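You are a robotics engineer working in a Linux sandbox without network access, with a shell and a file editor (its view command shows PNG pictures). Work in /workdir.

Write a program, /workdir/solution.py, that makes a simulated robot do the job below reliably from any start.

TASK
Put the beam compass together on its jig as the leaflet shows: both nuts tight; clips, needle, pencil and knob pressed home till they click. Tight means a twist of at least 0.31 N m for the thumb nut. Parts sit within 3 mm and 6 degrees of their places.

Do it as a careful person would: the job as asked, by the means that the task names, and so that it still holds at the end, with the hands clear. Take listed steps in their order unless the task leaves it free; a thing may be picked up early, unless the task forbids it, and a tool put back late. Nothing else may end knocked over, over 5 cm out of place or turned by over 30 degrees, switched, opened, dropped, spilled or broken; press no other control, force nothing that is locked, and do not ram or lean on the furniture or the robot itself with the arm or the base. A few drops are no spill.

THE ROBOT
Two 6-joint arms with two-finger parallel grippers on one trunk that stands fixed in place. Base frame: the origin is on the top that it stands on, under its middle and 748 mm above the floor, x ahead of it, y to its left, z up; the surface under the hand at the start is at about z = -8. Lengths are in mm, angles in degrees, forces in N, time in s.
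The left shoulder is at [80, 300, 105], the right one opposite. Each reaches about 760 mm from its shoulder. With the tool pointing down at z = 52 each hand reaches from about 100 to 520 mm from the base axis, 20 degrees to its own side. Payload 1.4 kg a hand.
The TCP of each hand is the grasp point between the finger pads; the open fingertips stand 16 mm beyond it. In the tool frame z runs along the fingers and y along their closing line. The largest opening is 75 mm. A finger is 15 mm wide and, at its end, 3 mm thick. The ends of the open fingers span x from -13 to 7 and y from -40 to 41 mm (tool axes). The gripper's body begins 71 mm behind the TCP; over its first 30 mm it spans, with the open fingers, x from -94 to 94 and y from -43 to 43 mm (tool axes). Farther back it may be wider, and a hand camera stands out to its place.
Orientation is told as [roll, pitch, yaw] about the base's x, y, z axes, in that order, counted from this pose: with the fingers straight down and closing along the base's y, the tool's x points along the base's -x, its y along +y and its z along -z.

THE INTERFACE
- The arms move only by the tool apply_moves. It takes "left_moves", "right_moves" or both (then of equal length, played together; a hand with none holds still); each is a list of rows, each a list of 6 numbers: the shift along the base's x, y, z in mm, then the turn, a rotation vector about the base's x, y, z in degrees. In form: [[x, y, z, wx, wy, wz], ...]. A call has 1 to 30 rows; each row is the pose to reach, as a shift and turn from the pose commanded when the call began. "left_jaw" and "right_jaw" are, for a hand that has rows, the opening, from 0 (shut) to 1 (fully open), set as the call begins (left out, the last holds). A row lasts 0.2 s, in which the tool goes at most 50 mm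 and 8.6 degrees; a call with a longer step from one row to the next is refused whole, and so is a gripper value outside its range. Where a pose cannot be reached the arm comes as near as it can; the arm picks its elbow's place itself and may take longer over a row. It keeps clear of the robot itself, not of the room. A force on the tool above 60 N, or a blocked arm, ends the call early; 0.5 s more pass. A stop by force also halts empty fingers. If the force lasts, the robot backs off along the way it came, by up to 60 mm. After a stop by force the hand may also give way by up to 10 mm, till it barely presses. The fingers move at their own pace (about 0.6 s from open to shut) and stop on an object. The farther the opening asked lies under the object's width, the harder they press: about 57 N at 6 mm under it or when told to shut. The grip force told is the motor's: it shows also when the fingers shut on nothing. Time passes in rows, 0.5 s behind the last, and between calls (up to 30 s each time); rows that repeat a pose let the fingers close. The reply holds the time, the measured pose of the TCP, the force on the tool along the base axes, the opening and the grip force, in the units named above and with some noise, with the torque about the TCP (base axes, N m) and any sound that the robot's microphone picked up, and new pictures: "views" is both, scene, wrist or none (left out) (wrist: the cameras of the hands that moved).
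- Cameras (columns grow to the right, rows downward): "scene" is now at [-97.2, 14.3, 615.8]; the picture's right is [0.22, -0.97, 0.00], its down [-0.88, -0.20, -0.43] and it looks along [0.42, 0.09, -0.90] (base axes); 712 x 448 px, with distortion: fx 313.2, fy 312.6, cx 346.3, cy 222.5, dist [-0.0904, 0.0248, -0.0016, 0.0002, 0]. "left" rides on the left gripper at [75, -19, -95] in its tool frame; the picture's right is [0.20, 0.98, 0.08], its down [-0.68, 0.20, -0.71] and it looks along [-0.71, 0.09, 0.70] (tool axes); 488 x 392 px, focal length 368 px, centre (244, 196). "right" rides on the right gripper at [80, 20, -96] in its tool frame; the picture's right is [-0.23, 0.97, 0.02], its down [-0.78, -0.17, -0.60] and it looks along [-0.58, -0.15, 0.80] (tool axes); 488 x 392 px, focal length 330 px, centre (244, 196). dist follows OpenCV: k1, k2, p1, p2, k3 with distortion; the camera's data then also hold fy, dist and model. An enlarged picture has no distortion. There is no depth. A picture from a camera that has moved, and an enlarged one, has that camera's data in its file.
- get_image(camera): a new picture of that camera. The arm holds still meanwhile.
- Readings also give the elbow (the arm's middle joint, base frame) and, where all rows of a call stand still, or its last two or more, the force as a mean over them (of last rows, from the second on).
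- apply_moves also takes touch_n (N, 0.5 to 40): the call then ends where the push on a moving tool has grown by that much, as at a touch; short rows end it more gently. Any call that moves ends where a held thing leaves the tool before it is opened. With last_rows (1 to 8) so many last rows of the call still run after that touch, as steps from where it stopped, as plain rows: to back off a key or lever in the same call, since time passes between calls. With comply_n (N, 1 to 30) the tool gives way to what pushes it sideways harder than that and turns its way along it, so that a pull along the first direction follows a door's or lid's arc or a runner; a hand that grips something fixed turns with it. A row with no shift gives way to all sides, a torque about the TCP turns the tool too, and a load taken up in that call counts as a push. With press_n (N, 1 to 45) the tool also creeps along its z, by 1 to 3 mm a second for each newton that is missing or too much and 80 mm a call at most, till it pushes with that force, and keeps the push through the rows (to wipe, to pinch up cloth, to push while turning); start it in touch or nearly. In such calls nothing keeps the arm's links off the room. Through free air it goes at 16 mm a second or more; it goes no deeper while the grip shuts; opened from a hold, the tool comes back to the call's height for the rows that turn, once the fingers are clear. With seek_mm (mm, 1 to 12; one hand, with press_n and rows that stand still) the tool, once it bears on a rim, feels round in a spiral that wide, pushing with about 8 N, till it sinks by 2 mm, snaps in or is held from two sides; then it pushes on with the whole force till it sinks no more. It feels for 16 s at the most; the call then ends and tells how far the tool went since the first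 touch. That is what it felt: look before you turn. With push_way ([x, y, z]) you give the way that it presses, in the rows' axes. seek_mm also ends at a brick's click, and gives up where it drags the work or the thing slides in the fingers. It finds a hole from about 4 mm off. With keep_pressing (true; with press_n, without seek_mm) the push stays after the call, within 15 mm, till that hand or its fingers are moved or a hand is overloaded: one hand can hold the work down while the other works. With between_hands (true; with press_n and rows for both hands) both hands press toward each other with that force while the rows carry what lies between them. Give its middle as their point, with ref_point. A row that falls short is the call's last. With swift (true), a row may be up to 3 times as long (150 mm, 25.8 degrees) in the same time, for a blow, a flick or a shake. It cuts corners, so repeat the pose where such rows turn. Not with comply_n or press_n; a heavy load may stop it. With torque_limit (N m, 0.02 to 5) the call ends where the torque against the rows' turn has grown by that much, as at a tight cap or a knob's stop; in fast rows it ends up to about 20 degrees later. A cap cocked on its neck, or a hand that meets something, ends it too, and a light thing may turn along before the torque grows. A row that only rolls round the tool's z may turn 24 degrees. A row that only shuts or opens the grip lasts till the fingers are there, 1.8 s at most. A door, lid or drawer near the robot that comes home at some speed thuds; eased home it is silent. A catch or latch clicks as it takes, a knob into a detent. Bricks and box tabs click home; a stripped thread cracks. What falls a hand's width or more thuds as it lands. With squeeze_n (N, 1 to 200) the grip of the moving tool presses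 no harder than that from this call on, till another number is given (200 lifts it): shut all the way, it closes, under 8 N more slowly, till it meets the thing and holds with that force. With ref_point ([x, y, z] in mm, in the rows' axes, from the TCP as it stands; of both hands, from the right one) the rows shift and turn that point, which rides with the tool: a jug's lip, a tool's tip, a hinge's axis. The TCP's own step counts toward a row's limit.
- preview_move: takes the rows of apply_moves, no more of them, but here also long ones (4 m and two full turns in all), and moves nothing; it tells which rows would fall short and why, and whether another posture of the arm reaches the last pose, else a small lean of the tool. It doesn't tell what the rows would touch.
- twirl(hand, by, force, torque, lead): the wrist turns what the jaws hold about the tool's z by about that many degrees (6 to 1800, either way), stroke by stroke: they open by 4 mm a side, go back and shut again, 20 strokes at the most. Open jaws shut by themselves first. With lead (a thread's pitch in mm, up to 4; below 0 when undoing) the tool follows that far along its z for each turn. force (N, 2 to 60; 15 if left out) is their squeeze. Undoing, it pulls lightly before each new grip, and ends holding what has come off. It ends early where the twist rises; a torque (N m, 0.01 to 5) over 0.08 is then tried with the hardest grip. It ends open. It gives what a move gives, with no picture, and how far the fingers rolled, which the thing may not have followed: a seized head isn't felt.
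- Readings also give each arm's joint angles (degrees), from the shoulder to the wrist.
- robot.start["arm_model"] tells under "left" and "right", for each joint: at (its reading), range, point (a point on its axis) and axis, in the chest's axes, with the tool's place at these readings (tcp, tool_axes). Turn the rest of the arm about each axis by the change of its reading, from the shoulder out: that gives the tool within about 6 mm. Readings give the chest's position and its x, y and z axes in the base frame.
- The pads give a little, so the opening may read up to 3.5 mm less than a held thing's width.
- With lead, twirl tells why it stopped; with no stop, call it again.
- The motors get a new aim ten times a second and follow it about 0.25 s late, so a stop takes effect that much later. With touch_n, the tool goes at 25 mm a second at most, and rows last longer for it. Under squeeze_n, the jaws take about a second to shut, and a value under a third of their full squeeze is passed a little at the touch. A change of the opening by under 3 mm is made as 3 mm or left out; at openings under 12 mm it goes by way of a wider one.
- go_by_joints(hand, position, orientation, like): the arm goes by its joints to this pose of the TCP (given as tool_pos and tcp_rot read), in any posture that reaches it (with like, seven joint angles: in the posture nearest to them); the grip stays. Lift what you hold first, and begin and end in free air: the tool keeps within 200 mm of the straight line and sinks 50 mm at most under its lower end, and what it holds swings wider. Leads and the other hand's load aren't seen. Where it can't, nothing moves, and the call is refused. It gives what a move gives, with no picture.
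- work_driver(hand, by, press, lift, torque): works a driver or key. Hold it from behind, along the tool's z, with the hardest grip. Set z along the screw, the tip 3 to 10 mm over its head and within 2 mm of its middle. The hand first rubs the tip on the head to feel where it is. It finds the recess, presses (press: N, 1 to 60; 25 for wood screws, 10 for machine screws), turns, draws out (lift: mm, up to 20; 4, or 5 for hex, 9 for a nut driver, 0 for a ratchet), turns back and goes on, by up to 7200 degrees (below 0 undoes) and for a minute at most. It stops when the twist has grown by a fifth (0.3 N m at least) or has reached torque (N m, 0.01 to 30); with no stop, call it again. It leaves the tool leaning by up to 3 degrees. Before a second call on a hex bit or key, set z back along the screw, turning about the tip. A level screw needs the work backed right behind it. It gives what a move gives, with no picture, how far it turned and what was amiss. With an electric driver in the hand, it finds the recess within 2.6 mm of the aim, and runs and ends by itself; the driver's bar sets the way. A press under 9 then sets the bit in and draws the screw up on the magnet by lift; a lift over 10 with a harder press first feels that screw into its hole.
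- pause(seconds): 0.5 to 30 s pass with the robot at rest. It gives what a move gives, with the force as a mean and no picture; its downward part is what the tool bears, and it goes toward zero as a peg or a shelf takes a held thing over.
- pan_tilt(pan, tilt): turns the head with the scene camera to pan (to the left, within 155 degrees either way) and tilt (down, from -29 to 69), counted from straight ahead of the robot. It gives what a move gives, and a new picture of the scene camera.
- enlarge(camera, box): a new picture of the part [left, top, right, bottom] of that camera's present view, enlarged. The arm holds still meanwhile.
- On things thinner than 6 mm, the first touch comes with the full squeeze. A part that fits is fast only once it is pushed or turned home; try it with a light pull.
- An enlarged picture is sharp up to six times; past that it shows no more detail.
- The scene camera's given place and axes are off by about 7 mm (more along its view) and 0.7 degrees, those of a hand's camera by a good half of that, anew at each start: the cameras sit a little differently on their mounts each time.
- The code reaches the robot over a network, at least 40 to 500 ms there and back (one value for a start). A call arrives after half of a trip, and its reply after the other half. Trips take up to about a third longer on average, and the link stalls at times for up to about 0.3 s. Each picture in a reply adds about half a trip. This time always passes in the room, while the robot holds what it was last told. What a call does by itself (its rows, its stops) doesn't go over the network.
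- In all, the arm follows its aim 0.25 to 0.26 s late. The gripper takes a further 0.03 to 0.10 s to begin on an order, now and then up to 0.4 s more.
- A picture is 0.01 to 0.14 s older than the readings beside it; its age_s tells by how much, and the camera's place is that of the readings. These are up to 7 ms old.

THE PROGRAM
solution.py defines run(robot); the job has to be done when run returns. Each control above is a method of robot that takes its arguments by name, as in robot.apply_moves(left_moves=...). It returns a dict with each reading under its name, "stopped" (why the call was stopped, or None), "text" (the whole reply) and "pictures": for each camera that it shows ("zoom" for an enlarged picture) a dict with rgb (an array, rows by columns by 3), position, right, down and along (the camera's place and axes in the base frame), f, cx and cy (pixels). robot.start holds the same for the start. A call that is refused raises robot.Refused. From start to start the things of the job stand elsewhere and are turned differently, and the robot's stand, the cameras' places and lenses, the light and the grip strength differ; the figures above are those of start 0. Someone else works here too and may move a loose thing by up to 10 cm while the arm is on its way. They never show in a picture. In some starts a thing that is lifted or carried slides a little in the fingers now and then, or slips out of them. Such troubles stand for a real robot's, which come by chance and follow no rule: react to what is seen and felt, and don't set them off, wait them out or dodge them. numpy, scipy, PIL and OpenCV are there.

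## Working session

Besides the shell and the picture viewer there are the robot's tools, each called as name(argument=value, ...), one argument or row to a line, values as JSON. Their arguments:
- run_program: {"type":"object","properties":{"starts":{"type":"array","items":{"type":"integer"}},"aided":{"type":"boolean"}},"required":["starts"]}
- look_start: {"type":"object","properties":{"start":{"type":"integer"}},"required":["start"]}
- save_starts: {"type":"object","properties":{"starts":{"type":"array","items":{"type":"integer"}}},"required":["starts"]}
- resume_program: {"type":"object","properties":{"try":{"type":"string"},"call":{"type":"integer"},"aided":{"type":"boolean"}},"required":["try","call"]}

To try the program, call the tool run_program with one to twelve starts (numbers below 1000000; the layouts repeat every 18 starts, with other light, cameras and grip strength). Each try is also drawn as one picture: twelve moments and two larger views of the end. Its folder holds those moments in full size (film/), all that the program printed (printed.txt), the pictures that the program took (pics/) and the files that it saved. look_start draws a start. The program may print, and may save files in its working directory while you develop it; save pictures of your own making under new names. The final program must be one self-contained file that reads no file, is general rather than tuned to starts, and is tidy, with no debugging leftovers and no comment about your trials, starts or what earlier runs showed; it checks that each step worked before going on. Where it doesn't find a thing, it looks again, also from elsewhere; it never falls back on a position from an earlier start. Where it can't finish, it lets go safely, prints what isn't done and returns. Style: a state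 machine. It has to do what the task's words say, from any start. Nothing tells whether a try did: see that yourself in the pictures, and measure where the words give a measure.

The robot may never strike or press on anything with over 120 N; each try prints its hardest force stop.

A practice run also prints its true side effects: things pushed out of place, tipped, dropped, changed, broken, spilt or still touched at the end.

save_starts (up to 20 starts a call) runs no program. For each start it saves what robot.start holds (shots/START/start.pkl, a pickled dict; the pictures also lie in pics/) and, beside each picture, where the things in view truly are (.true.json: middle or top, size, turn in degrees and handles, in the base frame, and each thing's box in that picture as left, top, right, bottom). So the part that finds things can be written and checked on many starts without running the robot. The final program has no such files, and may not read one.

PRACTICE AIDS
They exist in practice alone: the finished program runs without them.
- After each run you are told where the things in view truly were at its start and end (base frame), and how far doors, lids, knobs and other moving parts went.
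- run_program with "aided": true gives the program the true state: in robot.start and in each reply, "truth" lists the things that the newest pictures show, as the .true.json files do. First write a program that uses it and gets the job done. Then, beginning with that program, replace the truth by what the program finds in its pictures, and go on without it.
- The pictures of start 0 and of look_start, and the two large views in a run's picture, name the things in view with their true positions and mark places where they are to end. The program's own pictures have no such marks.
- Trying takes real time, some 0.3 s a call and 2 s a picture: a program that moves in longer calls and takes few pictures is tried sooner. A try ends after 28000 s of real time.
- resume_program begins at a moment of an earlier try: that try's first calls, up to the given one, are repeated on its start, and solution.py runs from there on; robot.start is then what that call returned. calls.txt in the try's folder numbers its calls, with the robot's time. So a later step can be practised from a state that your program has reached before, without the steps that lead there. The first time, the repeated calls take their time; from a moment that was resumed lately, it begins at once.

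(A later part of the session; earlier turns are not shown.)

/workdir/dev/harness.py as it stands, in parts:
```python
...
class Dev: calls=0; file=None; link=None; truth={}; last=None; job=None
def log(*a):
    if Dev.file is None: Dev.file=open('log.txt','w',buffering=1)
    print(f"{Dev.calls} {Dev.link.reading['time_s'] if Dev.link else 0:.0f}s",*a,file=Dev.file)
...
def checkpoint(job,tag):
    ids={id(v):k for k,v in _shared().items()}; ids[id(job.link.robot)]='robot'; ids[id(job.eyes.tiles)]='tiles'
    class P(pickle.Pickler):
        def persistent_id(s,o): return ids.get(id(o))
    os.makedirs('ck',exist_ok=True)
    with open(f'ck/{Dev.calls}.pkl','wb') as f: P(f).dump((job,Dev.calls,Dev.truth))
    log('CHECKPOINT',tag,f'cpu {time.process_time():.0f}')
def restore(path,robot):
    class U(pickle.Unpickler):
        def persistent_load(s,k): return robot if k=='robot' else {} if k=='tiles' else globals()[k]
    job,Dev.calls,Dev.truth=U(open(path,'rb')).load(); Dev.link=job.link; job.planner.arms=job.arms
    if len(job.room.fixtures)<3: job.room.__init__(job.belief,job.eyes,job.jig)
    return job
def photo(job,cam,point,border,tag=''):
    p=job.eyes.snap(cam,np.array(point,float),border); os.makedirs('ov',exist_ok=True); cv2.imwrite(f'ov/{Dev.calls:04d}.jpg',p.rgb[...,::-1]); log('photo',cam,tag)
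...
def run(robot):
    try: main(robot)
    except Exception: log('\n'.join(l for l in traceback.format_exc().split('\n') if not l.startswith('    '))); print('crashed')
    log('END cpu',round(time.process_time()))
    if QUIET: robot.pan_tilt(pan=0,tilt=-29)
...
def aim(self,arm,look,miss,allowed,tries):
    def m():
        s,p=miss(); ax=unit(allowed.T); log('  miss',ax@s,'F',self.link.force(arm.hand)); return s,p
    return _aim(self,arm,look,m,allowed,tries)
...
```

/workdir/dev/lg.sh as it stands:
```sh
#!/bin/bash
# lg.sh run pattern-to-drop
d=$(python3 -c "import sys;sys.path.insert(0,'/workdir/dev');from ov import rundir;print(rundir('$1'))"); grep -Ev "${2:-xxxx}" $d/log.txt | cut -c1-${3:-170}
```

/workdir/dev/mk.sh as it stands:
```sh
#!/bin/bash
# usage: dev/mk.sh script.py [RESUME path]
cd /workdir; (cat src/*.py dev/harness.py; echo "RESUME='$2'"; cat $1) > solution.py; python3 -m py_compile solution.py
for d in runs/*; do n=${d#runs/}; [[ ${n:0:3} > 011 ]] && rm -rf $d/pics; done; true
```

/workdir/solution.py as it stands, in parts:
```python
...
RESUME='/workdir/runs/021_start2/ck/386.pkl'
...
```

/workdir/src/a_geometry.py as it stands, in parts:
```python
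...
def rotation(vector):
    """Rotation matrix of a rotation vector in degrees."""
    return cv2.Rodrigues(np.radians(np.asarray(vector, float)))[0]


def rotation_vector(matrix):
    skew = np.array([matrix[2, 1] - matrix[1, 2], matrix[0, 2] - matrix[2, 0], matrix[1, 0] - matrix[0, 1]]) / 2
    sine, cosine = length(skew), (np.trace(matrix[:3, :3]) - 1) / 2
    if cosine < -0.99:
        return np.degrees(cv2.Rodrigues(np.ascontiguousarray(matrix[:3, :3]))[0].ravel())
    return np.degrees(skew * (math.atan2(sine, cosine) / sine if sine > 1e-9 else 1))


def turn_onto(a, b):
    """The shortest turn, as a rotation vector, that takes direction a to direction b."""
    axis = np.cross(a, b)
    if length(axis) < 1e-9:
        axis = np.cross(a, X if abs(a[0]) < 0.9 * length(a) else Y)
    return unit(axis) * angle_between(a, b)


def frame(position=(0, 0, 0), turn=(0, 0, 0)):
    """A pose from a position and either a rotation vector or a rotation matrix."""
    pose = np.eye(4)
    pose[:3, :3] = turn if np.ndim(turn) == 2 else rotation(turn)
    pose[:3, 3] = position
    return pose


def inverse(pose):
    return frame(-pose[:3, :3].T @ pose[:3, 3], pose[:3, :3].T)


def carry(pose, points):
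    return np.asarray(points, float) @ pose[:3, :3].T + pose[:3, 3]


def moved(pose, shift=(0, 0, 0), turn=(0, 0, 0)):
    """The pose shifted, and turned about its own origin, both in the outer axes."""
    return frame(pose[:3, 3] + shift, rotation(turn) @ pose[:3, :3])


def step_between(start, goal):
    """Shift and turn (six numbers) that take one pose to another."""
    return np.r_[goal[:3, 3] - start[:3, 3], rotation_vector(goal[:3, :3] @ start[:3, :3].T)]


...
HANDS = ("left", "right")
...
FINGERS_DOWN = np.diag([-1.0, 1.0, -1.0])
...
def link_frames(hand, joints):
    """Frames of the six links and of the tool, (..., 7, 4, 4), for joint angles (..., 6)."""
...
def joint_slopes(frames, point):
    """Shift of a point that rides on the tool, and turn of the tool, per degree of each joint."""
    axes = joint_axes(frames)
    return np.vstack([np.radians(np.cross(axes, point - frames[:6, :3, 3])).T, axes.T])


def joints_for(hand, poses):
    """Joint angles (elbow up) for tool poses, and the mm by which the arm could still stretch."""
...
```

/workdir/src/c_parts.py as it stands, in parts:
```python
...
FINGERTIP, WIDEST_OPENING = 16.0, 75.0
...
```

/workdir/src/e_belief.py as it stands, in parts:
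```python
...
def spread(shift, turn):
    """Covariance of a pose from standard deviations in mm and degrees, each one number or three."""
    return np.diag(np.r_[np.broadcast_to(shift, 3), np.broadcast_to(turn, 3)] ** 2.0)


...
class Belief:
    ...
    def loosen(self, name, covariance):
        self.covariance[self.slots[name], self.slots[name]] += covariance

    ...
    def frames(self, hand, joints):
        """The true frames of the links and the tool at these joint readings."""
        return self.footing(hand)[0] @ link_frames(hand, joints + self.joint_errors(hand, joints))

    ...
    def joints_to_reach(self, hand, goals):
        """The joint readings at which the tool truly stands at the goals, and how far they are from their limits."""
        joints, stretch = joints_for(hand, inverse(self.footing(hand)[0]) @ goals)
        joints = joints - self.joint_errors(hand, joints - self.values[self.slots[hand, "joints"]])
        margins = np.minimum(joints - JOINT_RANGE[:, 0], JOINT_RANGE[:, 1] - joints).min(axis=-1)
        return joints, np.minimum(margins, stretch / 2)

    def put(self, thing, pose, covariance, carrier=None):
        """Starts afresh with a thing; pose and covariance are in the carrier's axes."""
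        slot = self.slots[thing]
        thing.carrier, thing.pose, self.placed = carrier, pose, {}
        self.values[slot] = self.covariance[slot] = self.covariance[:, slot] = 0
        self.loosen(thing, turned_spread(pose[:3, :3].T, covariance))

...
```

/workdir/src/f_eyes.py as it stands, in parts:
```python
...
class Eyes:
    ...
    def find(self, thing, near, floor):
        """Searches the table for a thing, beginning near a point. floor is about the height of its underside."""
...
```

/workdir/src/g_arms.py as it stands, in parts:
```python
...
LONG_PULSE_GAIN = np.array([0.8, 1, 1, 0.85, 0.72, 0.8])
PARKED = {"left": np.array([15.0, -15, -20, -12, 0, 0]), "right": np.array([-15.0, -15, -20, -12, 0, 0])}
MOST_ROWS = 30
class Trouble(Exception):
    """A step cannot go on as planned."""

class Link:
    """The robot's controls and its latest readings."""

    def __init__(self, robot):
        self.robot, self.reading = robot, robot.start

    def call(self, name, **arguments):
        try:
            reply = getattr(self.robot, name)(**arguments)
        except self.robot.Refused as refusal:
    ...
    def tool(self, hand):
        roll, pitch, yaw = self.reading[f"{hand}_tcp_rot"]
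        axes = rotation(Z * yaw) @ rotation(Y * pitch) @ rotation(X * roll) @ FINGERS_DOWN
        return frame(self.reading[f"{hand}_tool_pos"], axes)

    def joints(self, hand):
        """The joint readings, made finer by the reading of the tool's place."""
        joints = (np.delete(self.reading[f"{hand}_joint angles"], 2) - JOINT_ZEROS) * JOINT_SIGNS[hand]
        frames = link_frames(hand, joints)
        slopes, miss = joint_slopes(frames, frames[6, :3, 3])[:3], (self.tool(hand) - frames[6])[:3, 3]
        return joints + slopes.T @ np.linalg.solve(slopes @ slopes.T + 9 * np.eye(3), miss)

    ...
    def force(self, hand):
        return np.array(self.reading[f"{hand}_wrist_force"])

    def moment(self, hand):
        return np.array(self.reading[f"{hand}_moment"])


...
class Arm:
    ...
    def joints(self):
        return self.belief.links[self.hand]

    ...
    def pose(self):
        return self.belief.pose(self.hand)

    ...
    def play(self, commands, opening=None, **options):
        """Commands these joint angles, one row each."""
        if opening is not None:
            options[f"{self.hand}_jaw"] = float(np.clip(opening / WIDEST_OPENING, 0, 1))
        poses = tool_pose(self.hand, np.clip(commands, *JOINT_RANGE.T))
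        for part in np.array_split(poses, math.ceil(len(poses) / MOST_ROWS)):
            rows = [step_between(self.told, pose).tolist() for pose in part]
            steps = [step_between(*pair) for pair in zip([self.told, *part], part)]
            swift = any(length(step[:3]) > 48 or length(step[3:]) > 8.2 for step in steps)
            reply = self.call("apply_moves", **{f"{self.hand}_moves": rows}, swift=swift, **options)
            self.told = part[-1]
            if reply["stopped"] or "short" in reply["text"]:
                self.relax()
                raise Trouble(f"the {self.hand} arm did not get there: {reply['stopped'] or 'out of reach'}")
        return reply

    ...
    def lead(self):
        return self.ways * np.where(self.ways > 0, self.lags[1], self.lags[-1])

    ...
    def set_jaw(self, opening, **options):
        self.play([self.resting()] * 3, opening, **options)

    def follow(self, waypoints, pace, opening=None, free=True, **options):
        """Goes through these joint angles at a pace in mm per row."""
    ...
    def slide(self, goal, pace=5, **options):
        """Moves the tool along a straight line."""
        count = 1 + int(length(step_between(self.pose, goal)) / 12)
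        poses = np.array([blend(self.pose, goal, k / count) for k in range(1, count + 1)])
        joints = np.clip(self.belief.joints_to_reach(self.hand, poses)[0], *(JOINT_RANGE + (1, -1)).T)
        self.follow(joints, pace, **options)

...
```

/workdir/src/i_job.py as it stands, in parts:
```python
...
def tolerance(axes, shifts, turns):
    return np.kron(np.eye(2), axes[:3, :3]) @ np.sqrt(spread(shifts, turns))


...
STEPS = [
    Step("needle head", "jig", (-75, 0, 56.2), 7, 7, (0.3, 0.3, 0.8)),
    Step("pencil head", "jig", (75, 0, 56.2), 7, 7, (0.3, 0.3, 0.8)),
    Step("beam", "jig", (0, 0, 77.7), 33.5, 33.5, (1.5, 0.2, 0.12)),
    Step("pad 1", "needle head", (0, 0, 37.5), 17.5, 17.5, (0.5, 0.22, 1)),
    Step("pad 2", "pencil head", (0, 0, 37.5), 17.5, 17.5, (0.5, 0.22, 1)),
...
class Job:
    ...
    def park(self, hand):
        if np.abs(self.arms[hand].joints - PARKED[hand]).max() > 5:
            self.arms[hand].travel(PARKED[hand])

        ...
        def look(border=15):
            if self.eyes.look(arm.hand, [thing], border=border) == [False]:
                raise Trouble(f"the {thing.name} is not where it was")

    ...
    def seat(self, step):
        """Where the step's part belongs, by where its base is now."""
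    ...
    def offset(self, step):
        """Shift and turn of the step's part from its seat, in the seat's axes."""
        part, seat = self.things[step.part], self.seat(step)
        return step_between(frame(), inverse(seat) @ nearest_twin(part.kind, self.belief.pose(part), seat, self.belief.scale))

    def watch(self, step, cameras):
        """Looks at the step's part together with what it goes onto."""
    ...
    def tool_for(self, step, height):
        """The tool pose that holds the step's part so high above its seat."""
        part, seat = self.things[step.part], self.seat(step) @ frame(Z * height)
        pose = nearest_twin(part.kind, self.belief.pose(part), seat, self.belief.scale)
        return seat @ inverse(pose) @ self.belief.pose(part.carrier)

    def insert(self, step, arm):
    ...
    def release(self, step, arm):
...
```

View /workdir/start0/pics/000_scene.png

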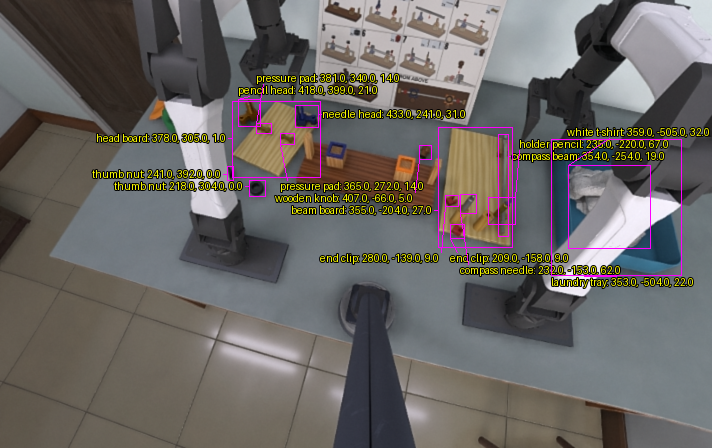

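```bash
cd /workdir; ls runs tmp tools exp shots | head -150; cat tools/truths.py; cat exp/d1.py; dev/lg.sh 022 'see|miss|nudge|photo' 200 | head -70
```

```text
exp:
c1.py
d1.py
e1.py
e2.py
e3.py
e4.py
e5.py
e6.py
e7.py
fit0.py
g1.py
g2.py
j1.py
j2.py
j3.py
k1.py
k2.py
lib0.py
p0.py
p1.py
p2.py
p3.py
t.py

runs:
002_start0
003_start0
005_start0
006_start0
006_start18
006_start24
006_start6
007_start6
008_start0
008_start14
008_start5
009_start0
009_start14
010_start108
010_start109
010_start110
010_start111
010_start112
010_start113
010_start114
010_start115
010_start116
011_start117
011_start118
011_start119
011_start120
011_start121
011_start122
011_start124
011_start125
012_start0
012_start2
013_start0
014_start2
015_start2
016_start2
017_start2
018_start2
019_start2
020_start2
021_start2
022_start2

shots:
0
1
10
11
12
13
14
15
16
17
18
19
2
20
21
22
23
24
25
26
27
28
29
3
30
31
32
33
34
35
36
39
4
5
6
7
8
9

tmp:
a.png
b.png
c.png
col.pkl
d.png
finger.pkl
hv.pkl
jv.pkl

tools:
mont.py
plot.py
truths.py
import json,sys
def load(s):
    T={}
    for c in ('scene','left','right'):
        for t in json.load(open(f'/workdir/shots/{s}/pics/000_{c}.true.json'))['things']:
            T[(t['name'],tuple(t.get('centre',t.get('top',()))))]=t
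    return list(T.values())
def fmt(t): return f"{[int(v) for v in t['centre']]} y{int(t['yaw'])} t{t['tilt']}"
if __name__=='__main__':
  for n in ['compass jig','needle head','pencil head','compass beam','pressure pad','thumb nut','end clip','compass needle','holder pencil','wooden knob','head board','beam board']:
    print(n)
    for s in sys.argv[1:]:
        print('  ',s,' | '.join(fmt(t)+f" L{int(max(t['size']))}" for t in load(s) if t['name']==n))
# offline detection test on the mosaics
import pickle,glob,sys,time
for f in sorted(glob.glob('/workdir/src/[a-f]_*.py')): exec(compile(open(f).read(),f,'exec'))
np.set_printoptions(precision=2,suppress=True,linewidth=190)
sys.path.insert(0,'/workdir/tools'); from truths import load
class Fake(Eyes):
    def __init__(s,d,belief):
        s.T,s.meta,r=pickle.load(open(d+'/meta.pkl','rb')); s.d=d; s.belief=belief; s.tiles={}; s.log=[]
        k=[i for i,m in enumerate(s.meta) if m[:2]==((200,-100,10),280)][0]; s.w=white_of(s.rgb(k))
    def rgb(s,k): return cv2.imread(f'{s.d}/m/{k}.png')[...,::-1].copy()
    def body(s,h): return []
    def snap(s,cam,pts,border):
        pts=np.atleast_2d(pts)
        def cost(i):
            c,rad,p=s.meta[i]
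            if len(pts)==1: return (rad!=border)*1e4+length(pts[0]-c)
            q=carry(inverse(s.belief.camera('scene',camera_pose(p))[0]),pts); uv=q[:,:2]/q[:,2:]*p['f']+[p['cx'],p['cy']]; e=(abs(uv-[356,224])/[356,224]).max()
            return (e>.95)*1e4*e+rad+e
        k=min(range(len(s.meta)),key=cost); return Picture('scene',dict(s.meta[k][2],rgb=s.rgb(k)),s.w,camera_pose(s.meta[k][2]))
    def guesses(s,*a):
        g=Eyes.guesses(s,*a)
        if not a[-1] and a[-2]>50 and g: s.coarse[id(g[0][1])]=g[0]
        return g
    def examine(s,t,pose,fl):
        r=Eyes.examine(s,t,pose,fl); s.log.append((s.coarse[id(pose)][0],r[0],carry(r[2],t.kind.shape.middle),r[1])); return r
def overlay(E,pic,t,size=150):
    M,_=E.belief.relative(E.viewer(pic),t); o=Outline(pic,t.kind.shape,M,E.screens(pic,t,M),2000); im=pic.rgb.copy()
    if not len(o): return np.zeros((size,size,3),np.uint8)
    c=(o.pixels.min(0)+o.pixels.max(0))/2; k=size/(np.ptp(o.pixels,axis=0).max()*1.25+6); im=cv2.warpAffine(im,np.c_[np.eye(2)*k,size/2-c*k],(size,size))
    q=np.round((o.pixels-c)*k+size/2).astype(int); im[q[:,1],q[:,0]]=(0,255,0); return im
K=[('compass jig',JIG,0),('beam board',BEAM_BOARD,270),('needle head',NEEDLE_HEAD,-200),('pencil head',PENCIL_HEAD,-250),('pressure pad',PAD,-250),('pressure pad',PAD,-250),('thumb nut',NUT,-250),('thumb nut',NUT,-250),('holder pencil',PENCIL,270),('compass needle',NEEDLE,270),('end clip',CLIP,230),('end clip',CLIP,230),('wooden knob',KNOB,200),('compass beam',BEAM,300)]
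rows=[]
for st in sys.argv[2:]:
    d=glob.glob(f'/workdir/runs/01[01]_start{st}')[0]; things=[Thing(n,k) for n,k,_ in K]; B=Belief(things); E=Fake(d,B); T=E.T+load(int(st)%18); out=[]; ims=[]; t00=time.process_time()
    for t,(_,_,off) in zip(things,K):
        E.log=[];E.coarse={}; t0=time.process_time(); J=B.pose(things[0]) if off else frame((300,0,-5))
        ok=E.find(t,carry(J,(off,0,0)),J[2,3]+(8 if t.kind.grips else 0))
        err=lambda c:min([length(c-u['centre']) for u in T if u['name']==t.name],default=-1)
        e=err(carry(B.pose(t),t.kind.shape.middle*B.scale)) if ok else 999; b=max(E.log,key=lambda l:l[1])
        out.append(f"{t.name.split()[1][:4]} {b[0]*100:.0f}/{b[1]*100:.0f}"+(f" E{e:.0f}" if e>15 else '')+(f" n{len(E.log)} f{max([l[1] for l in E.log if err(l[2])>25],default=0)*100:.0f}" if len(E.log)>1 else '')+(f" {time.process_time()-t0:.0f}s" if time.process_time()-t0>3 else ''))
        ims.append(overlay(E,b[3],t,130) if ok else np.zeros((130,130,3),np.uint8))
    print(st,f'{B.scale:.3f} {time.process_time()-t00:.0f}s',' | '.join(out),flush=True); rows.append(np.hstack(ims))
cv2.imwrite(sys.argv[1],np.vstack(rows)[...,::-1])
387 538s  turn [ 0.4  0.3  0.1 -0.3 -0.2 -0. ] tcp [-0.7  0.9 22.9] [ 1.  -2.2 -0.9] [ 0.01 -0.02  0.02]
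389 540s NUT 0 120 [-0.07  0.51  5.64  0.69  0.16 -0.  ] jig [296.34  10.7   -3.06] -87.2
390 540s CHECKPOINT stroke cpu 0
398 562s  turn [ 0.2 -0.1 -0.2  0.3  0.1  0.4] tcp [-0.8  0.  24.1] [0.  0.9 0.2] [0.04 0.06 0.08]
399 566s  turn [ 0.2 -0.2 -0.1 -0.   0.1  0.3] tcp [-0.4  0.5 23.8] [0.1 0.1 1.3] [ 0.01 -0.07  0.07]
400 571s  turn [ 0.4 -0.1 -0.1 -0.1  0.1  0.4] tcp [-1.1  1.3 23.6] [ 0.4 -0.6  0.3] [ 0.02 -0.03  0.08]
402 572s NUT 1 235 [ 0.87 -2.02  2.26  0.78  0.18 -0.  ] jig [296.43  10.71  -3.13] -87.2
403 572s CHECKPOINT stroke cpu 1
413 596s  turn [ 0.2 -0.  -0.1 -0.  -0.   0.5] tcp [-0.   0.9 22.2] [-0.2  1.9  0.3] [ 0.03 -0.01  0.04]
414 601s  turn [-0.  -0.3  0.3 -0.2  0.   0.4] tcp [-0.2 -0.5 21.7] [ 0.6  0.2 -0.3] [0.01 0.01 0.06]
415 606s  turn [ 0.3  0.1 -0.1  0.3 -0.2  0.6] tcp [-2.   0.3 21.8] [ 1.4 -2.6  1.2] [0.01 0.06 0.07]
417 607s NUT 2 240 [-0.29  0.17  3.58  0.68  0.27 -0.  ] jig [296.42  10.74  -3.1 ] -87.2
418 607s CHECKPOINT stroke cpu 2
426 630s  turn [ 0.2 -0.2 -0.   0.   0.1  0.3] tcp [-0.2  0.2 22. ] [-0.8  1.9 -0.8] [0.06 0.05 0.09]
427 634s  turn [ 0.2 -0.1 -0.   0.   0.1  0.1] tcp [-0.3  0.2 22. ] [-0.3  0.1  0.7] [ 0.01 -0.09  0.07]
428 639s  turn [ 0.3 -0.3  0.2 -0.2  0.1  0.1] tcp [-1.3  1.  21.7] [-0.5 -0.4  0.7] [-0.06 -0.03  0.03]
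430 640s NUT 3 235 [-0.25  0.23  2.69  0.78  0.3   0.  ] jig [296.47  10.75  -3.14] -87.2
431 640s CHECKPOINT stroke cpu 2
439 662s  turn [ 0.3 -0.3  0.2 -0.   0.   0.5] tcp [-0.9  0.3 21.5] [-1.7 -0.1 -0.5] [ 0.04 -0.01  0.09]
440 667s  turn [ 0.1 -0.2  0.1 -0.2  0.1  0.4] tcp [ 0.1  0.5 21. ] [ 0.4 -0.9  0.7] [0.   0.04 0.03]
441 671s  turn [ 0.3 -0.   0.  -0.1  0.   0.7] tcp [-0.9  1.  20.9] [ 0.1 -0.7  0.9] [-0.09  0.01  0.07]
443 673s NUT 4 240 [-0.38  0.18  1.8   0.65  0.63 -0.  ] jig [296.49  10.76  -3.17] -87.2
444 673s CHECKPOINT stroke cpu 3
452 694s  turn [ 0.1 -0.3  0.2 -0.1  0.   0.4] tcp [-0.2 -0.  20.5] [-3.5  3.1  0.2] [-0.01 -0.03  0.05]
453 699s  turn [ 0.4 -0.2 -0.1 -0.  -0.4  0.2] tcp [-0.1  0.3 20.6] [0.2 0.4 1.9] [0.01 0.01 0.03]
454 704s  turn [ 0.3 -0.1 -0.1  0.1  0.2  0.5] tcp [-1.8  0.7 20.4] [ 1.4 -3.9  2.1] [ 0.   -0.03  0.04]
456 705s NUT 5 240 [-0.39  0.2   0.72  0.71  0.51  0.  ] jig [296.53  10.77  -3.2 ] -87.2
457 705s CHECKPOINT stroke cpu 3
465 728s  turn [ 0.2 -0.3 -0.1  0.1  0.1  0.6] tcp [-0.1  0.5 20. ] [-0.1  1.2  0.4] [-0.03  0.    0.09]
466 733s  turn [ 0.1 -0.2 -0.1 -0.  -0.   0.5] tcp [ 0.3  0.  19.8] [ 1.8 -1.9  2.9] [ 0.02 -0.04  0.06]
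467 738s  turn [ 0.5 -0.1 -0.2 -0.  -0.   1.5] tcp [-1.9  1.6 19.8] [ 0.5 -1.5  1.2] [-0.03  0.01  0.19]
469 739s NUT 6 240 [-0.3   0.11 -0.06  0.68  0.58  0.  ] jig [296.55  10.78  -3.22] -87.2
470 739s CHECKPOINT stroke cpu 3
480 763s  turn [ 0.5 -0.1 -0.2 -0.   0.2  1.8] tcp [-0.3  2.7 19. ] [-0.6  1.1  0.1] [-0.01  0.04  0.26]
481 768s  turn [ 0.6 -0.1  0.2  1.5  0.6  0.8] tcp [-8.5 -1.8 18.9] [0.9 0.2 2.1] [0.04 0.   0.1 ]
482 773s  turn [ 0.3  0.1 -0.3 -0.   0.2  1.7] tcp [-1.4  1.6 18.7] [ 2.2 -3.   2.1] [0.   0.   0.23]
484 774s NUT 7 240 [-0.16 -0.   -0.24  0.74  0.29 -0.  ] jig [296.59  10.79  -3.26] -87.2
485 774s CHECKPOINT stroke cpu 4
493 796s  turn [ 0.5 -0.3  0.1  0.1 -0.2  1.8] tcp [-0.4  0.8 19.1] [-2.7  2.   0.2] [0.05 0.06 0.26]
494 800s  turn [ 1.  -0.   0.2  2.8  1.5  1. ] tcp [-15.5  -2.4  20. ] [2.8 0.9 2.6] [-0.04  0.01  0.16]
495 804s   CALL apply_moves {'swift': False, 'squeeze_n': 12} stopped in row 7 (left hand): the held thing left the tool; the commanded pose is now the measured one stopped in row 7 (left hand): the h
496 804s Traceback (most recent call last):
  File "solution.py", line 1722, in run
  File "solution.py", line 1750, in main
  File "solution.py", line 1736, in follow
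  File "solution.py", line 1274, in follow
  File "solution.py", line 1237, in play
<run_path>.Trouble: the left arm did not get there: stopped in row 7 (left hand): the held thing left the tool; the commanded pose is now the measured one

496 804s END cpu 4
```

```bash
cd /workdir; cat > dev/x7.py <<'E'
def main(robot):
    J=restore(RESUME,robot); B=J.belief; E=J.eyes; T=J.things; arm=J.arms['left']; step=STEPS[5]; nut=T['nut 1']; h='left'
    def ring(height):
        yaws=np.arange(360,-360,-5.); S=J.seat(step)
        poses=np.array([S@frame(Z*(height+3.5+FINGERTIP),rotation(Z*y)@FINGERS_DOWN) for y in yaws]); q,m=B.joints_to_reach(h,poses)
        runs=[list(g) for ok,g in itertools.groupby(range(len(yaws)),lambda i:m[i]>3) if ok]; r=max(runs,key=len); return poses[r],q[r]
    poses,q=ring(0); q=q[(q[:,5]>arm.joints[5])&(q[:,5]<20)][::-1]; arm.follow(q,33); R=arm.pose[:3,:3]
    goal=lambda: moved(frame(carry(J.seat(step),Z*(J.offset(step)[2]+1.5+FINGERTIP)),R),turn=turn_onto(R[:,2],-Z))
    J.aim(arm,lambda:J.watch(step,[h]),lambda:(step_between(arm.pose,goal()),arm.pose[:3,3]),tolerance(arm.pose,(0.7,1,1.2),(2,2,10)),5)
    arm.set_jaw(0,squeeze_n=12); arm.set_jaw(0); arm.set_jaw(0,squeeze_n=200)
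    P0=arm.pose
    for k in range(1,26):
        g=B.joints_to_reach(h,moved(P0,turn=-Z*1.5*k))[0]
        arm.ways[5]=-1
        r=arm.play([g+0.5*arm.lead()]*3)
        log('turn',1.5*k,(arm.joints-g).round(1),'tcp',carry(inverse(J.seat(step)),arm.pose[:3,3]).round(1),step_between(P0,arm.pose)[5].round(1),J.link.force(h),J.link.moment(h),arm.opening,r['left_gripper_force'])
        if k%4==0:
            B.loosen(J.jig,spread((1,1,0),(0,0,1))); E.look('right',[J.jig],border=20); log('jig',B.pose(J.jig)[:3,3],rotation_vector(B.pose(J.jig))[2].round(1),[(v['name'],v['yaw']) for v in Dev.truth.values() if v['call']==Dev.calls and ('nut' in v['name'] or 'jig' in v['name'])])
    log([v for v in Dev.truth.values() if 'nut' in v['name']][-1])
E
dev/mk.sh dev/x7.py /workdir/runs/022_start2/ck/470.pkl
```

```text
(no output)
```

resume_program(
  try="022_start2",
  call=470,
  aided=true,
)

```text
start 2: the program ran to its end; ended at 791 s after 39 calls; force stops 0; side effects: beam nut is still touched; picture: runs/023_start2/film.png
truly, at the start (base frame, mm): needle head middle [406.0, 161.0, 26.0], turned 63.0 degrees; pencil head middle [336.0, 346.0, 35.0], turned -176.0 degrees; compass beam middle [323.0, -289.0, 24.0], turned 4.0 degrees; pressure pad middle [241.0, 317.0, 19.0], turned -87.0 degrees; pressure pad middle [245.0, 242.0, 19.0], turned -87.0 degrees; thumb nut middle [188.0, 335.0, 14.0], turned 152.0 degrees; end clip middle [394.0, -75.0, 6.0], turned 95.0 degrees; thumb nut middle [290.0, 226.0, 14.0], turned -145.0 degrees; end clip middle [366.0, -201.0, 15.0], turned 179.0 degrees; compass needle middle [200.0, -203.0, 65.0], turned -86.0 degrees; holder pencil middle [204.0, -253.0, 70.0], turned -86.0 degrees; wooden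 knob middle [172.0, -155.0, 10.0], turned 160.0 degrees; beam board middle [320.0, -242.0, 31.0], turned -86.0 degrees; head board middle [249.0, 280.0, 7.0], turned -87.0 degrees; white t-shirt middle [356.0, -543.0, 37.0], its own corners (two of the hem, then the upper outer ends) [[353.0, -481.0, 4.0], [360.0, -544.0, 4.0], [264.0, -586.0, 4.0], [432.0, -491.0, 4.0]], the middle of its top edge [356.0, -634.0, 6.0], 19% lying open; flag middle [342.0, 549.0, 17.0], its own corners [[316.0, 472.0, 4.0], [282.0, 567.0, 0.0], [284.0, 633.0, 0.0], [439.0, 520.0, 1.0]], 36% lying open
truly, at the end (base frame, mm): needle head middle [279.0, 87.0, 82.0], turned -90.0 degrees; pencil head middle [284.0, -63.0, 82.0], turned -88.0 degrees; compass beam middle [295.0, 12.0, 85.0], turned 92.0 degrees; pressure pad middle [293.0, 87.0, 96.0], turned -95.0 degrees; pressure pad middle [297.0, -61.0, 98.0], turned 92.0 degrees; thumb nut middle [293.0, 87.0, 107.0], turned 0.0 degrees; thumb nut middle [290.0, 226.0, 14.0], turned -145.0 degrees; end clip middle [366.0, -201.0, 15.0], turned 175.0 degrees; compass jig middle [281.0, 12.0, 43.0], turned -87.0 degrees; head board middle [249.0, 280.0, 7.0], turned -87.0 degrees; beam board middle [320.0, -242.0, 31.0], turned -86.0 degrees; compass leaflet middle [586.0, 35.0, 132.0], turned -85.0 degrees
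```

```bash
cd /workdir; dev/lg.sh - 'see|nudge|photo' 260
```

```text
472 747s   miss [-0.2  -1.08  0.81  0.1  -0.11  0.14] F [ 1.9 -3.   1.7]
474 749s   miss [-0.04 -0.21  0.64  0.18 -0.14  1.28] F [-1.6  0.4  0.1]
478 755s turn 1.5 [ 0.2 -0.1  0.1 -0.  -0.   1.2] tcp [-0.3  0.1 17.7] -0.1 [-1.9  0.3  0. ] [0.08 0.05 0.09] 29.8 53.7
479 756s turn 3.0 [ 0.4 -0.2  0.2 -0.1 -0.   1.9] tcp [-0.7  0.2 17.7] -0.7 [-3.4 -0.5 -0.3] [0.06 0.03 0.23] 29.8 53.7
480 758s turn 4.5 [ 0.5 -0.3  0.4 -0.1 -0.1  2.9] tcp [-0.7  0.2 17.7] -1.1 [-2.7  0.9 -0.4] [0.13 0.04 0.4 ] 29.8 53.4
481 759s turn 6.0 [ 0.6 -0.3  0.4 -0.2 -0.1  3.6] tcp [-0.4 -0.1 17.7] -1.9 [-2.1  1.2  0.5] [0.11 0.04 0.47] 29.8 53.5
482 759s jig [296.59  10.84  -3.25] -87.3 [('thumb nut', -145.0), ('compass jig', -87.0), ('thumb nut', 26.0)]
483 761s turn 7.5 [ 0.8 -0.4  0.5 -0.2 -0.3  3.8] tcp [-0.6 -0.  17.7] -3.0 [-2.5  0.5  0.1] [0.18 0.07 0.54] 29.8 53.6
484 762s turn 9.0 [ 0.9 -0.5  0.6 -0.3 -0.5  4. ] tcp [-0.6  0.1 17.7] -4.1 [-3.2  0.9  0.1] [0.22 0.03 0.56] 29.8 53.4
485 763s turn 10.5 [ 0.9 -0.5  0.7 -0.4 -0.5  4. ] tcp [-0.8 -0.1 17.7] -5.6 [-1.8  1.7  1.3] [0.16 0.02 0.6 ] 29.8 53.4
486 765s turn 12.0 [ 0.9 -0.6  0.8 -0.4 -0.5  4.1] tcp [-0.7 -0.3 17.7] -7.0 [-2.3  1.3  1.6] [0.07 0.06 0.62] 29.8 53.4
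487 765s jig [296.6   10.93  -3.25] -87.3 [('thumb nut', -145.0), ('compass jig', -87.0), ('thumb nut', 21.0)]
488 766s turn 13.5 [ 1.  -0.7  0.8 -0.5 -0.5  4.3] tcp [-0.7 -0.2 17.6] -8.2 [-1.3  1.4  1.7] [0.15 0.   0.65] 29.8 53.1
489 768s turn 15.0 [ 1.  -0.7  0.9 -0.6 -0.5  4.8] tcp [-0.6 -0.3 17.7] -9.1 [-1.7  1.2  1.1] [0.06 0.04 0.66] 29.8 53.1
490 769s turn 16.5 [ 1.  -0.7  0.9 -0.6 -0.5  4.9] tcp [-0.7 -0.2 17.7] -10.6 [-2.1  1.1  1.4] [0.07 0.07 0.72] 29.8 53.2
491 770s turn 18.0 [ 1.1 -0.7  0.9 -0.6 -0.5  5. ] tcp [-0.7 -0.3 17.7] -12.0 [-1.   1.9  1.8] [0.09 0.14 0.76] 29.8 52.8
492 770s jig [296.53  10.95  -3.25] -87.3 [('thumb nut', -145.0), ('compass jig', -87.0), ('thumb nut', 16.0)]
493 772s turn 19.5 [ 1.1 -0.8  1.  -0.6 -0.5  5.4] tcp [-0.6 -0.6 17.6] -13.0 [-3.6  2.6 -0.1] [0.08 0.09 0.79] 29.8 53.5
494 774s turn 21.0 [ 1.1 -0.8  0.9 -0.6 -0.5  5.4] tcp [-0.7 -0.4 17.7] -14.5 [-3.   3.7  0.4] [0.02 0.08 0.83] 29.8 54.1
495 775s turn 22.5 [ 1.1 -0.6  0.7 -0.5 -0.5  5.6] tcp [-0.5 -0.3 17.7] -15.8 [-5.7  5.2  0.2] [-0.07  0.01  0.87] 29.9 53.1
496 776s turn 24.0 [ 1.2 -0.6  0.7 -0.5 -0.6  6. ] tcp [-0.5 -0.3 17.8] -16.8 [-2.8  2.9  0.3] [0.04 0.09 0.86] 29.9 53.2
497 776s jig [296.52  10.97  -3.25] -87.3 [('thumb nut', -145.0), ('thumb nut', 12.0), ('compass jig', -87.0)]
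498 778s turn 25.5 [ 1.3 -0.6  0.7 -0.5 -0.6  6.1] tcp [-0.7 -0.2 17.8] -18.1 [-1.5  0.9  1.7] [0.05 0.09 0.92] 29.9 53.1
499 779s turn 27.0 [ 1.3 -0.6  0.7 -0.5 -0.6  6.5] tcp [-0.7 -0.1 17.7] -19.1 [-1.2  1.2  2.3] [0.06 0.09 0.96] 29.9 53.4
500 780s turn 28.5 [ 1.3 -0.5  0.7 -0.5 -0.6  6.7] tcp [-0.6 -0.2 17.7] -20.4 [-1.2  0.6  1.6] [0.08 0.08 1.  ] 29.9 53.6
501 782s turn 30.0 [ 1.3 -0.5  0.6 -0.5 -0.6  6.7] tcp [-0.6 -0.2 17.7] -22.0 [-0.9  1.7  2.2] [0.07 0.09 1.06] 29.9 53.3
502 782s jig [296.51  10.93  -3.26] -87.3 [('thumb nut', -145.0), ('thumb nut', 7.0), ('compass jig', -87.0)]
503 783s turn 31.5 [ 1.3 -0.5  0.6 -0.5 -0.6  7. ] tcp [-0.6 -0.4 17.7] -23.2 [-1.1  0.4  2.2] [0.02 0.11 1.08] 29.9 53.4
504 785s turn 33.0 [ 1.4 -0.5  0.6 -0.5 -0.6  7.2] tcp [-0.5 -0.3 17.7] -24.5 [-0.2  0.1  2.5] [0.03 0.12 1.11] 29.9 53.6
505 786s turn 34.5 [ 1.4 -0.4  0.5 -0.5 -0.6  7.4] tcp [-0.4 -0.4 17.7] -25.7 [0.3 0.  3.5] [0.09 0.08 1.17] 29.9 53.9
506 787s turn 36.0 [ 1.4 -0.4  0.5 -0.5 -0.6  7.7] tcp [-0.5 -0.4 17.7] -26.9 [0.4 0.3 2.3] [0.04 0.13 1.18] 29.9 53.6
507 787s jig [296.55  10.93  -3.26] -87.4 [('thumb nut', -145.0), ('thumb nut', 3.0), ('compass jig', -87.0)]
508 789s turn 37.5 [ 1.5 -0.4  0.4 -0.5 -0.6  8. ] tcp [-0.4 -0.5 17.7] -28.0 [-1.1  1.   1.8] [0.02 0.01 1.24] 29.9 53.9
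508 789s {'name': 'thumb nut', 'centre': [293.0, 87.0, 107.0], 'size': [32.0, 32.0, 14.0], 'yaw': 2.0, 'tilt': 1, 'foot_top_z': [100.0, 114.0], 'call': 508}
508 789s END cpu 1
```

```bash
cd /workdir; python3 - <<'E'
import re
p='src/g_arms.py'; s=open(p).read()
s=s.replace('''PARKED = {''','''STIFFNESS = np.array([1.35, 1.35, 1.35, 0.15, 0.15, 0.15])
PARKED = {''')
s=s.replace('''class Link:
    """The robot's''','''class Stopped(Trouble):
    """The robot ended a move early."""


class Link:
    """The robot's''')
s=s.replace('raise Trouble(f"the {self.hand} arm did not get there','raise Stopped(f"the {self.hand} arm did not get there')
s+='''
    def push(self, pose, point, force):
        """Holds the tool at a pose with its joints wound up so that a point on it pushes with this force."""
        joints = self.belief.joints_to_reach(self.hand, pose)[0]
        slopes = joint_slopes(self.belief.frames(self.hand, self.joints), point)
        torques = np.degrees(force @ slopes[:3]) / 1000
        self.ways = np.sign(np.linalg.solve(slopes, np.r_[force, 0, 0, 0]))
        return self.play([joints + torques / STIFFNESS + 0.5 * self.lead()] * 3)
'''
open(p,'w').write(s)
p='src/i_job.py'; s=open(p).read()
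s+='''
    def ring(self, step, hand, height):
        """Joint angles, clockwise, along the longest turn that the hand can make around the nut."""
        above = self.seat(step) @ frame(Z * (height + 3 + FINGERTIP))
        poses = np.array([above @ frame(turn=rotation(Z * yaw) @ FINGERS_DOWN) for yaw in range(360, -360, -3)])
        joints, margins = self.belief.joints_to_reach(hand, poses)
        return max((run[1:] for run in np.split(joints, np.flatnonzero(margins < 3))), key=len)

    def wind(self, step, arm):
        """Turns the held nut as far as the wrist goes. True once it is tight."""
        def ahead():
            ring = self.ring(step, arm.hand, max(self.offset(step)[2] - 1.5, -0.3))
            return ring[ring[:, 5] < arm.joints[5] - 2]

        try:
            while len(ahead()) > 1 and self.link.moment(arm.hand)[2] < 0.2:
                arm.follow(ahead()[:40], 33, free=False, squeeze_n=20, torque_limit=0.2)
                log(' turn', carry(inverse(self.seat(step)), arm.pose[:3, 3]), arm.joints[5], self.link.force(arm.hand), self.link.moment(arm.hand))
        except Stopped:
            pass
        for joints in ahead()[:15]:
            arm.play([joints] * 2, squeeze_n=200)
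            log(' tighten', arm.joints - joints, self.link.force(arm.hand), self.link.moment(arm.hand))
            if self.link.moment(arm.hand)[2] > 0.7:
                arm.set_jaw(0)
                return True
        return False

    def screw(self, step, arm):
        nut, head, height = self.things[step.part], self.things[step.base], 7
        for stroke in range(14):
            tight = self.wind(step, arm)
            self.belief.put(nut, frame((step.seat + Z * max(height - 1, 0)) * self.belief.scale), spread((0.3, 0.3, 1.5), 1), head)
            self.belief.loosen(head, spread(0.2, 0.4))
            arm.set_jaw(56)
            self.watch(step, [arm.hand])
            height = self.offset(step)[2]
            log('NUT', stroke, self.offset(step), tight)
            if tight:
                arm.slide(moved(arm.pose, Z * 25), 6)
                return
            ring = self.ring(step, arm.hand, height + 2)
            arm.follow(ring[ring[:, 5] > arm.joints[5]][::-1], 45)

            def miss():
                goal = frame(carry(self.seat(step), Z * (height + 3 + FINGERTIP)), self.belief.frames(arm.hand, ring[0])[6, :3, :3])
                return step_between(arm.pose, goal), arm.pose[:3, 3]

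            self.aim(arm, lambda: None, miss, tolerance(arm.pose, (1.2, 2, 1.2), (2, 2, 10)), 3)
            arm.set_jaw(0, squeeze_n=20)
            arm.set_jaw(0)

    def press(self, step, arm):
        part = self.things[step.part]
        for force in range(4, 50, 4):
            reply = arm.push(self.tool_for(step, self.offset(step)[2]), self.belief.pose(part)[:3, 3], -force * self.seat(step)[:3, 2])
            lag = joints_for(arm.hand, arm.told)[0] - arm.motors
            sl = joint_slopes(link_frames(arm.hand, arm.motors), self.link.tool(arm.hand)[:3, 3])
            log('PUSH', force, self.offset(step), 'F', self.link.force(arm.hand), self.link.moment(arm.hand), 'lag', lag, 'tau', np.degrees(self.link.force(arm.hand) @ sl[:3]) / 1000 + self.link.moment(arm.hand) @ sl[3:])
            photo(self, arm.hand, carry(self.seat(step), Z * step.depth), 45)
            if "click" in reply["text"] or self.offset(step)[2] < -8:
                break
        arm.set_jaw(0)
'''
open(p,'w').write(s)
E
cat > dev/x8.py <<'E'
def fetch(J,step):
    for k in range(3):
        try: return J.fetch(step)
        except Trouble as e:
            log('TROUBLE',e); t=J.things[step.part]; near=J.belief.pose(t)[:3,3]; t.pose=None
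            for h in HANDS: J.park(h)
            J.eyes.tiles={}; log(J.eyes.find(t,near,J.belief.pose(J.jig)[2,3]+4))
def main(robot):
    J=restore(RESUME,robot); B=J.belief; E=J.eyes; T=J.things; arm=J.arms['left']
    J.screw(STEPS[5],arm); checkpoint(J,'nut 1 tight')
    for step in STEPS[6:]:
        arm=fetch(J,step); checkpoint(J,'fetched '+step.part)
        if not J.insert(step,arm): return
        checkpoint(J,'entered')
        if step.fastening=='screw': J.screw(step,arm)
        else:
            if step.entry>5: arm.slide(J.tool_for(step,step.depth-step.entry+5),4,free=False); J.watch(step,[arm.hand]); log('DOWN',J.offset(step),J.link.force(arm.hand))
            J.press(step,arm); J.release(step,arm)
        checkpoint(J,'done '+step.part)
E
dev/mk.sh dev/x8.py /workdir/runs/022_start2/ck/470.pkl
```

```text
(no output)
```

resume_program(
  try="022_start2",
  call=470,
  aided=true,
)

```text
start 2: the program ran to its end; ended at 780 s after 41 calls; force stops 0; side effects: none; picture: runs/024_start2/film.png
truly, at the start (base frame, mm): needle head middle [406.0, 161.0, 26.0], turned 63.0 degrees; pencil head middle [336.0, 346.0, 35.0], turned -176.0 degrees; compass beam middle [323.0, -289.0, 24.0], turned 4.0 degrees; pressure pad middle [241.0, 317.0, 19.0], turned -87.0 degrees; pressure pad middle [245.0, 242.0, 19.0], turned -87.0 degrees; thumb nut middle [188.0, 335.0, 14.0], turned 152.0 degrees; end clip middle [394.0, -75.0, 6.0], turned 95.0 degrees; thumb nut middle [290.0, 226.0, 14.0], turned -145.0 degrees; end clip middle [366.0, -201.0, 15.0], turned 179.0 degrees; compass needle middle [200.0, -203.0, 65.0], turned -86.0 degrees; holder pencil middle [204.0, -253.0, 70.0], turned -86.0 degrees; wooden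 knob middle [172.0, -155.0, 10.0], turned 160.0 degrees; beam board middle [320.0, -242.0, 31.0], turned -86.0 degrees; head board middle [249.0, 280.0, 7.0], turned -87.0 degrees; white t-shirt middle [356.0, -543.0, 37.0], its own corners (two of the hem, then the upper outer ends) [[353.0, -481.0, 4.0], [360.0, -544.0, 4.0], [264.0, -586.0, 4.0], [432.0, -491.0, 4.0]], the middle of its top edge [356.0, -634.0, 6.0], 19% lying open; flag middle [342.0, 549.0, 17.0], its own corners [[316.0, 472.0, 4.0], [282.0, 567.0, 0.0], [284.0, 633.0, 0.0], [439.0, 520.0, 1.0]], 36% lying open
truly, at the end (base frame, mm): needle head middle [279.0, 86.0, 82.0], turned -89.0 degrees; pencil head middle [286.0, -63.0, 82.0], turned -88.0 degrees; compass beam middle [296.0, 12.0, 84.0], turned 93.0 degrees; pressure pad middle [293.0, 86.0, 96.0], turned -89.0 degrees; pressure pad middle [300.0, -61.0, 96.0], turned 92.0 degrees; thumb nut middle [292.0, 87.0, 107.0], turned 16.0 degrees; thumb nut middle [290.0, 226.0, 14.0], turned -145.0 degrees; compass needle middle [200.0, -203.0, 65.0], turned -86.0 degrees; holder pencil middle [204.0, -253.0, 70.0], turned -86.0 degrees; wooden knob middle [172.0, -155.0, 10.0], turned 160.0 degrees; compass jig middle [281.0, 11.0, 43.0], turned -87.0 degrees; head board middle [249.0, 280.0, 7.0], turned -87.0 degrees; beam board middle [320.0, -242.0, 31.0], turned -86.0 degrees; compass leaflet middle [586.0, 35.0, 132.0], turned -85.0 degrees
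crashed
```

```bash
cd /workdir; dev/lg.sh - 'see|nudge|photo|miss' 230
```

```text
471 741s  tighten [ 0.1   0.24 -0.51 -0.02 -0.06  1.15] [ 0.4 -1.8  1.6] [-0.01  0.03  0.06]
473 743s NUT 0 [-0.14  0.11 -0.19  0.85  0.21  0.  ] False
480 760s   CALL apply_moves {'swift': False, 'squeeze_n': 20, 'torque_limit': 0.2} stopped in row 3 (left hand): the torque grew by the amount asked; the commanded pose is now the measured one stopped in row 3 (left hand): the tor
482 762s  tighten [-0.07 -0.33  0.15  0.46 -0.17  3.58] [-0.7  0.3  0.3] [-0.02  0.09  0.51]
483 763s  tighten [-0.16 -0.78  0.69  0.05 -0.17  4.16] [-3.   1.8  0.4] [0.07 0.07 0.57]
484 764s  tighten [-0.21 -1.05  1.   -0.15 -0.09  4.43] [-4.4  1.3  0.4] [0.1  0.11 0.66]
485 765s  tighten [-0.17 -1.23  1.2  -0.27 -0.09  4.86] [-4.7  2.  -0.4] [0.08 0.05 0.69]
486 766s  tighten [-0.19 -1.06  1.03 -0.14 -0.09  5.28] [-6.5  4.   0.3] [-0.18 -0.05  0.77]
489 769s NUT 1 [-0.09 -0.08 -0.18 -0.46 -0.64 -0.  ] True
490 772s CHECKPOINT nut 1 tight cpu 1
510 772s Traceback (most recent call last):
  File "solution.py", line 1798, in run
  File "solution.py", line 1828, in main
  File "solution.py", line 1819, in fetch
  File "solution.py", line 1654, in fetch
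AttributeError: 'NoneType' object has no attribute 'hand'

510 772s END cpu 1
```

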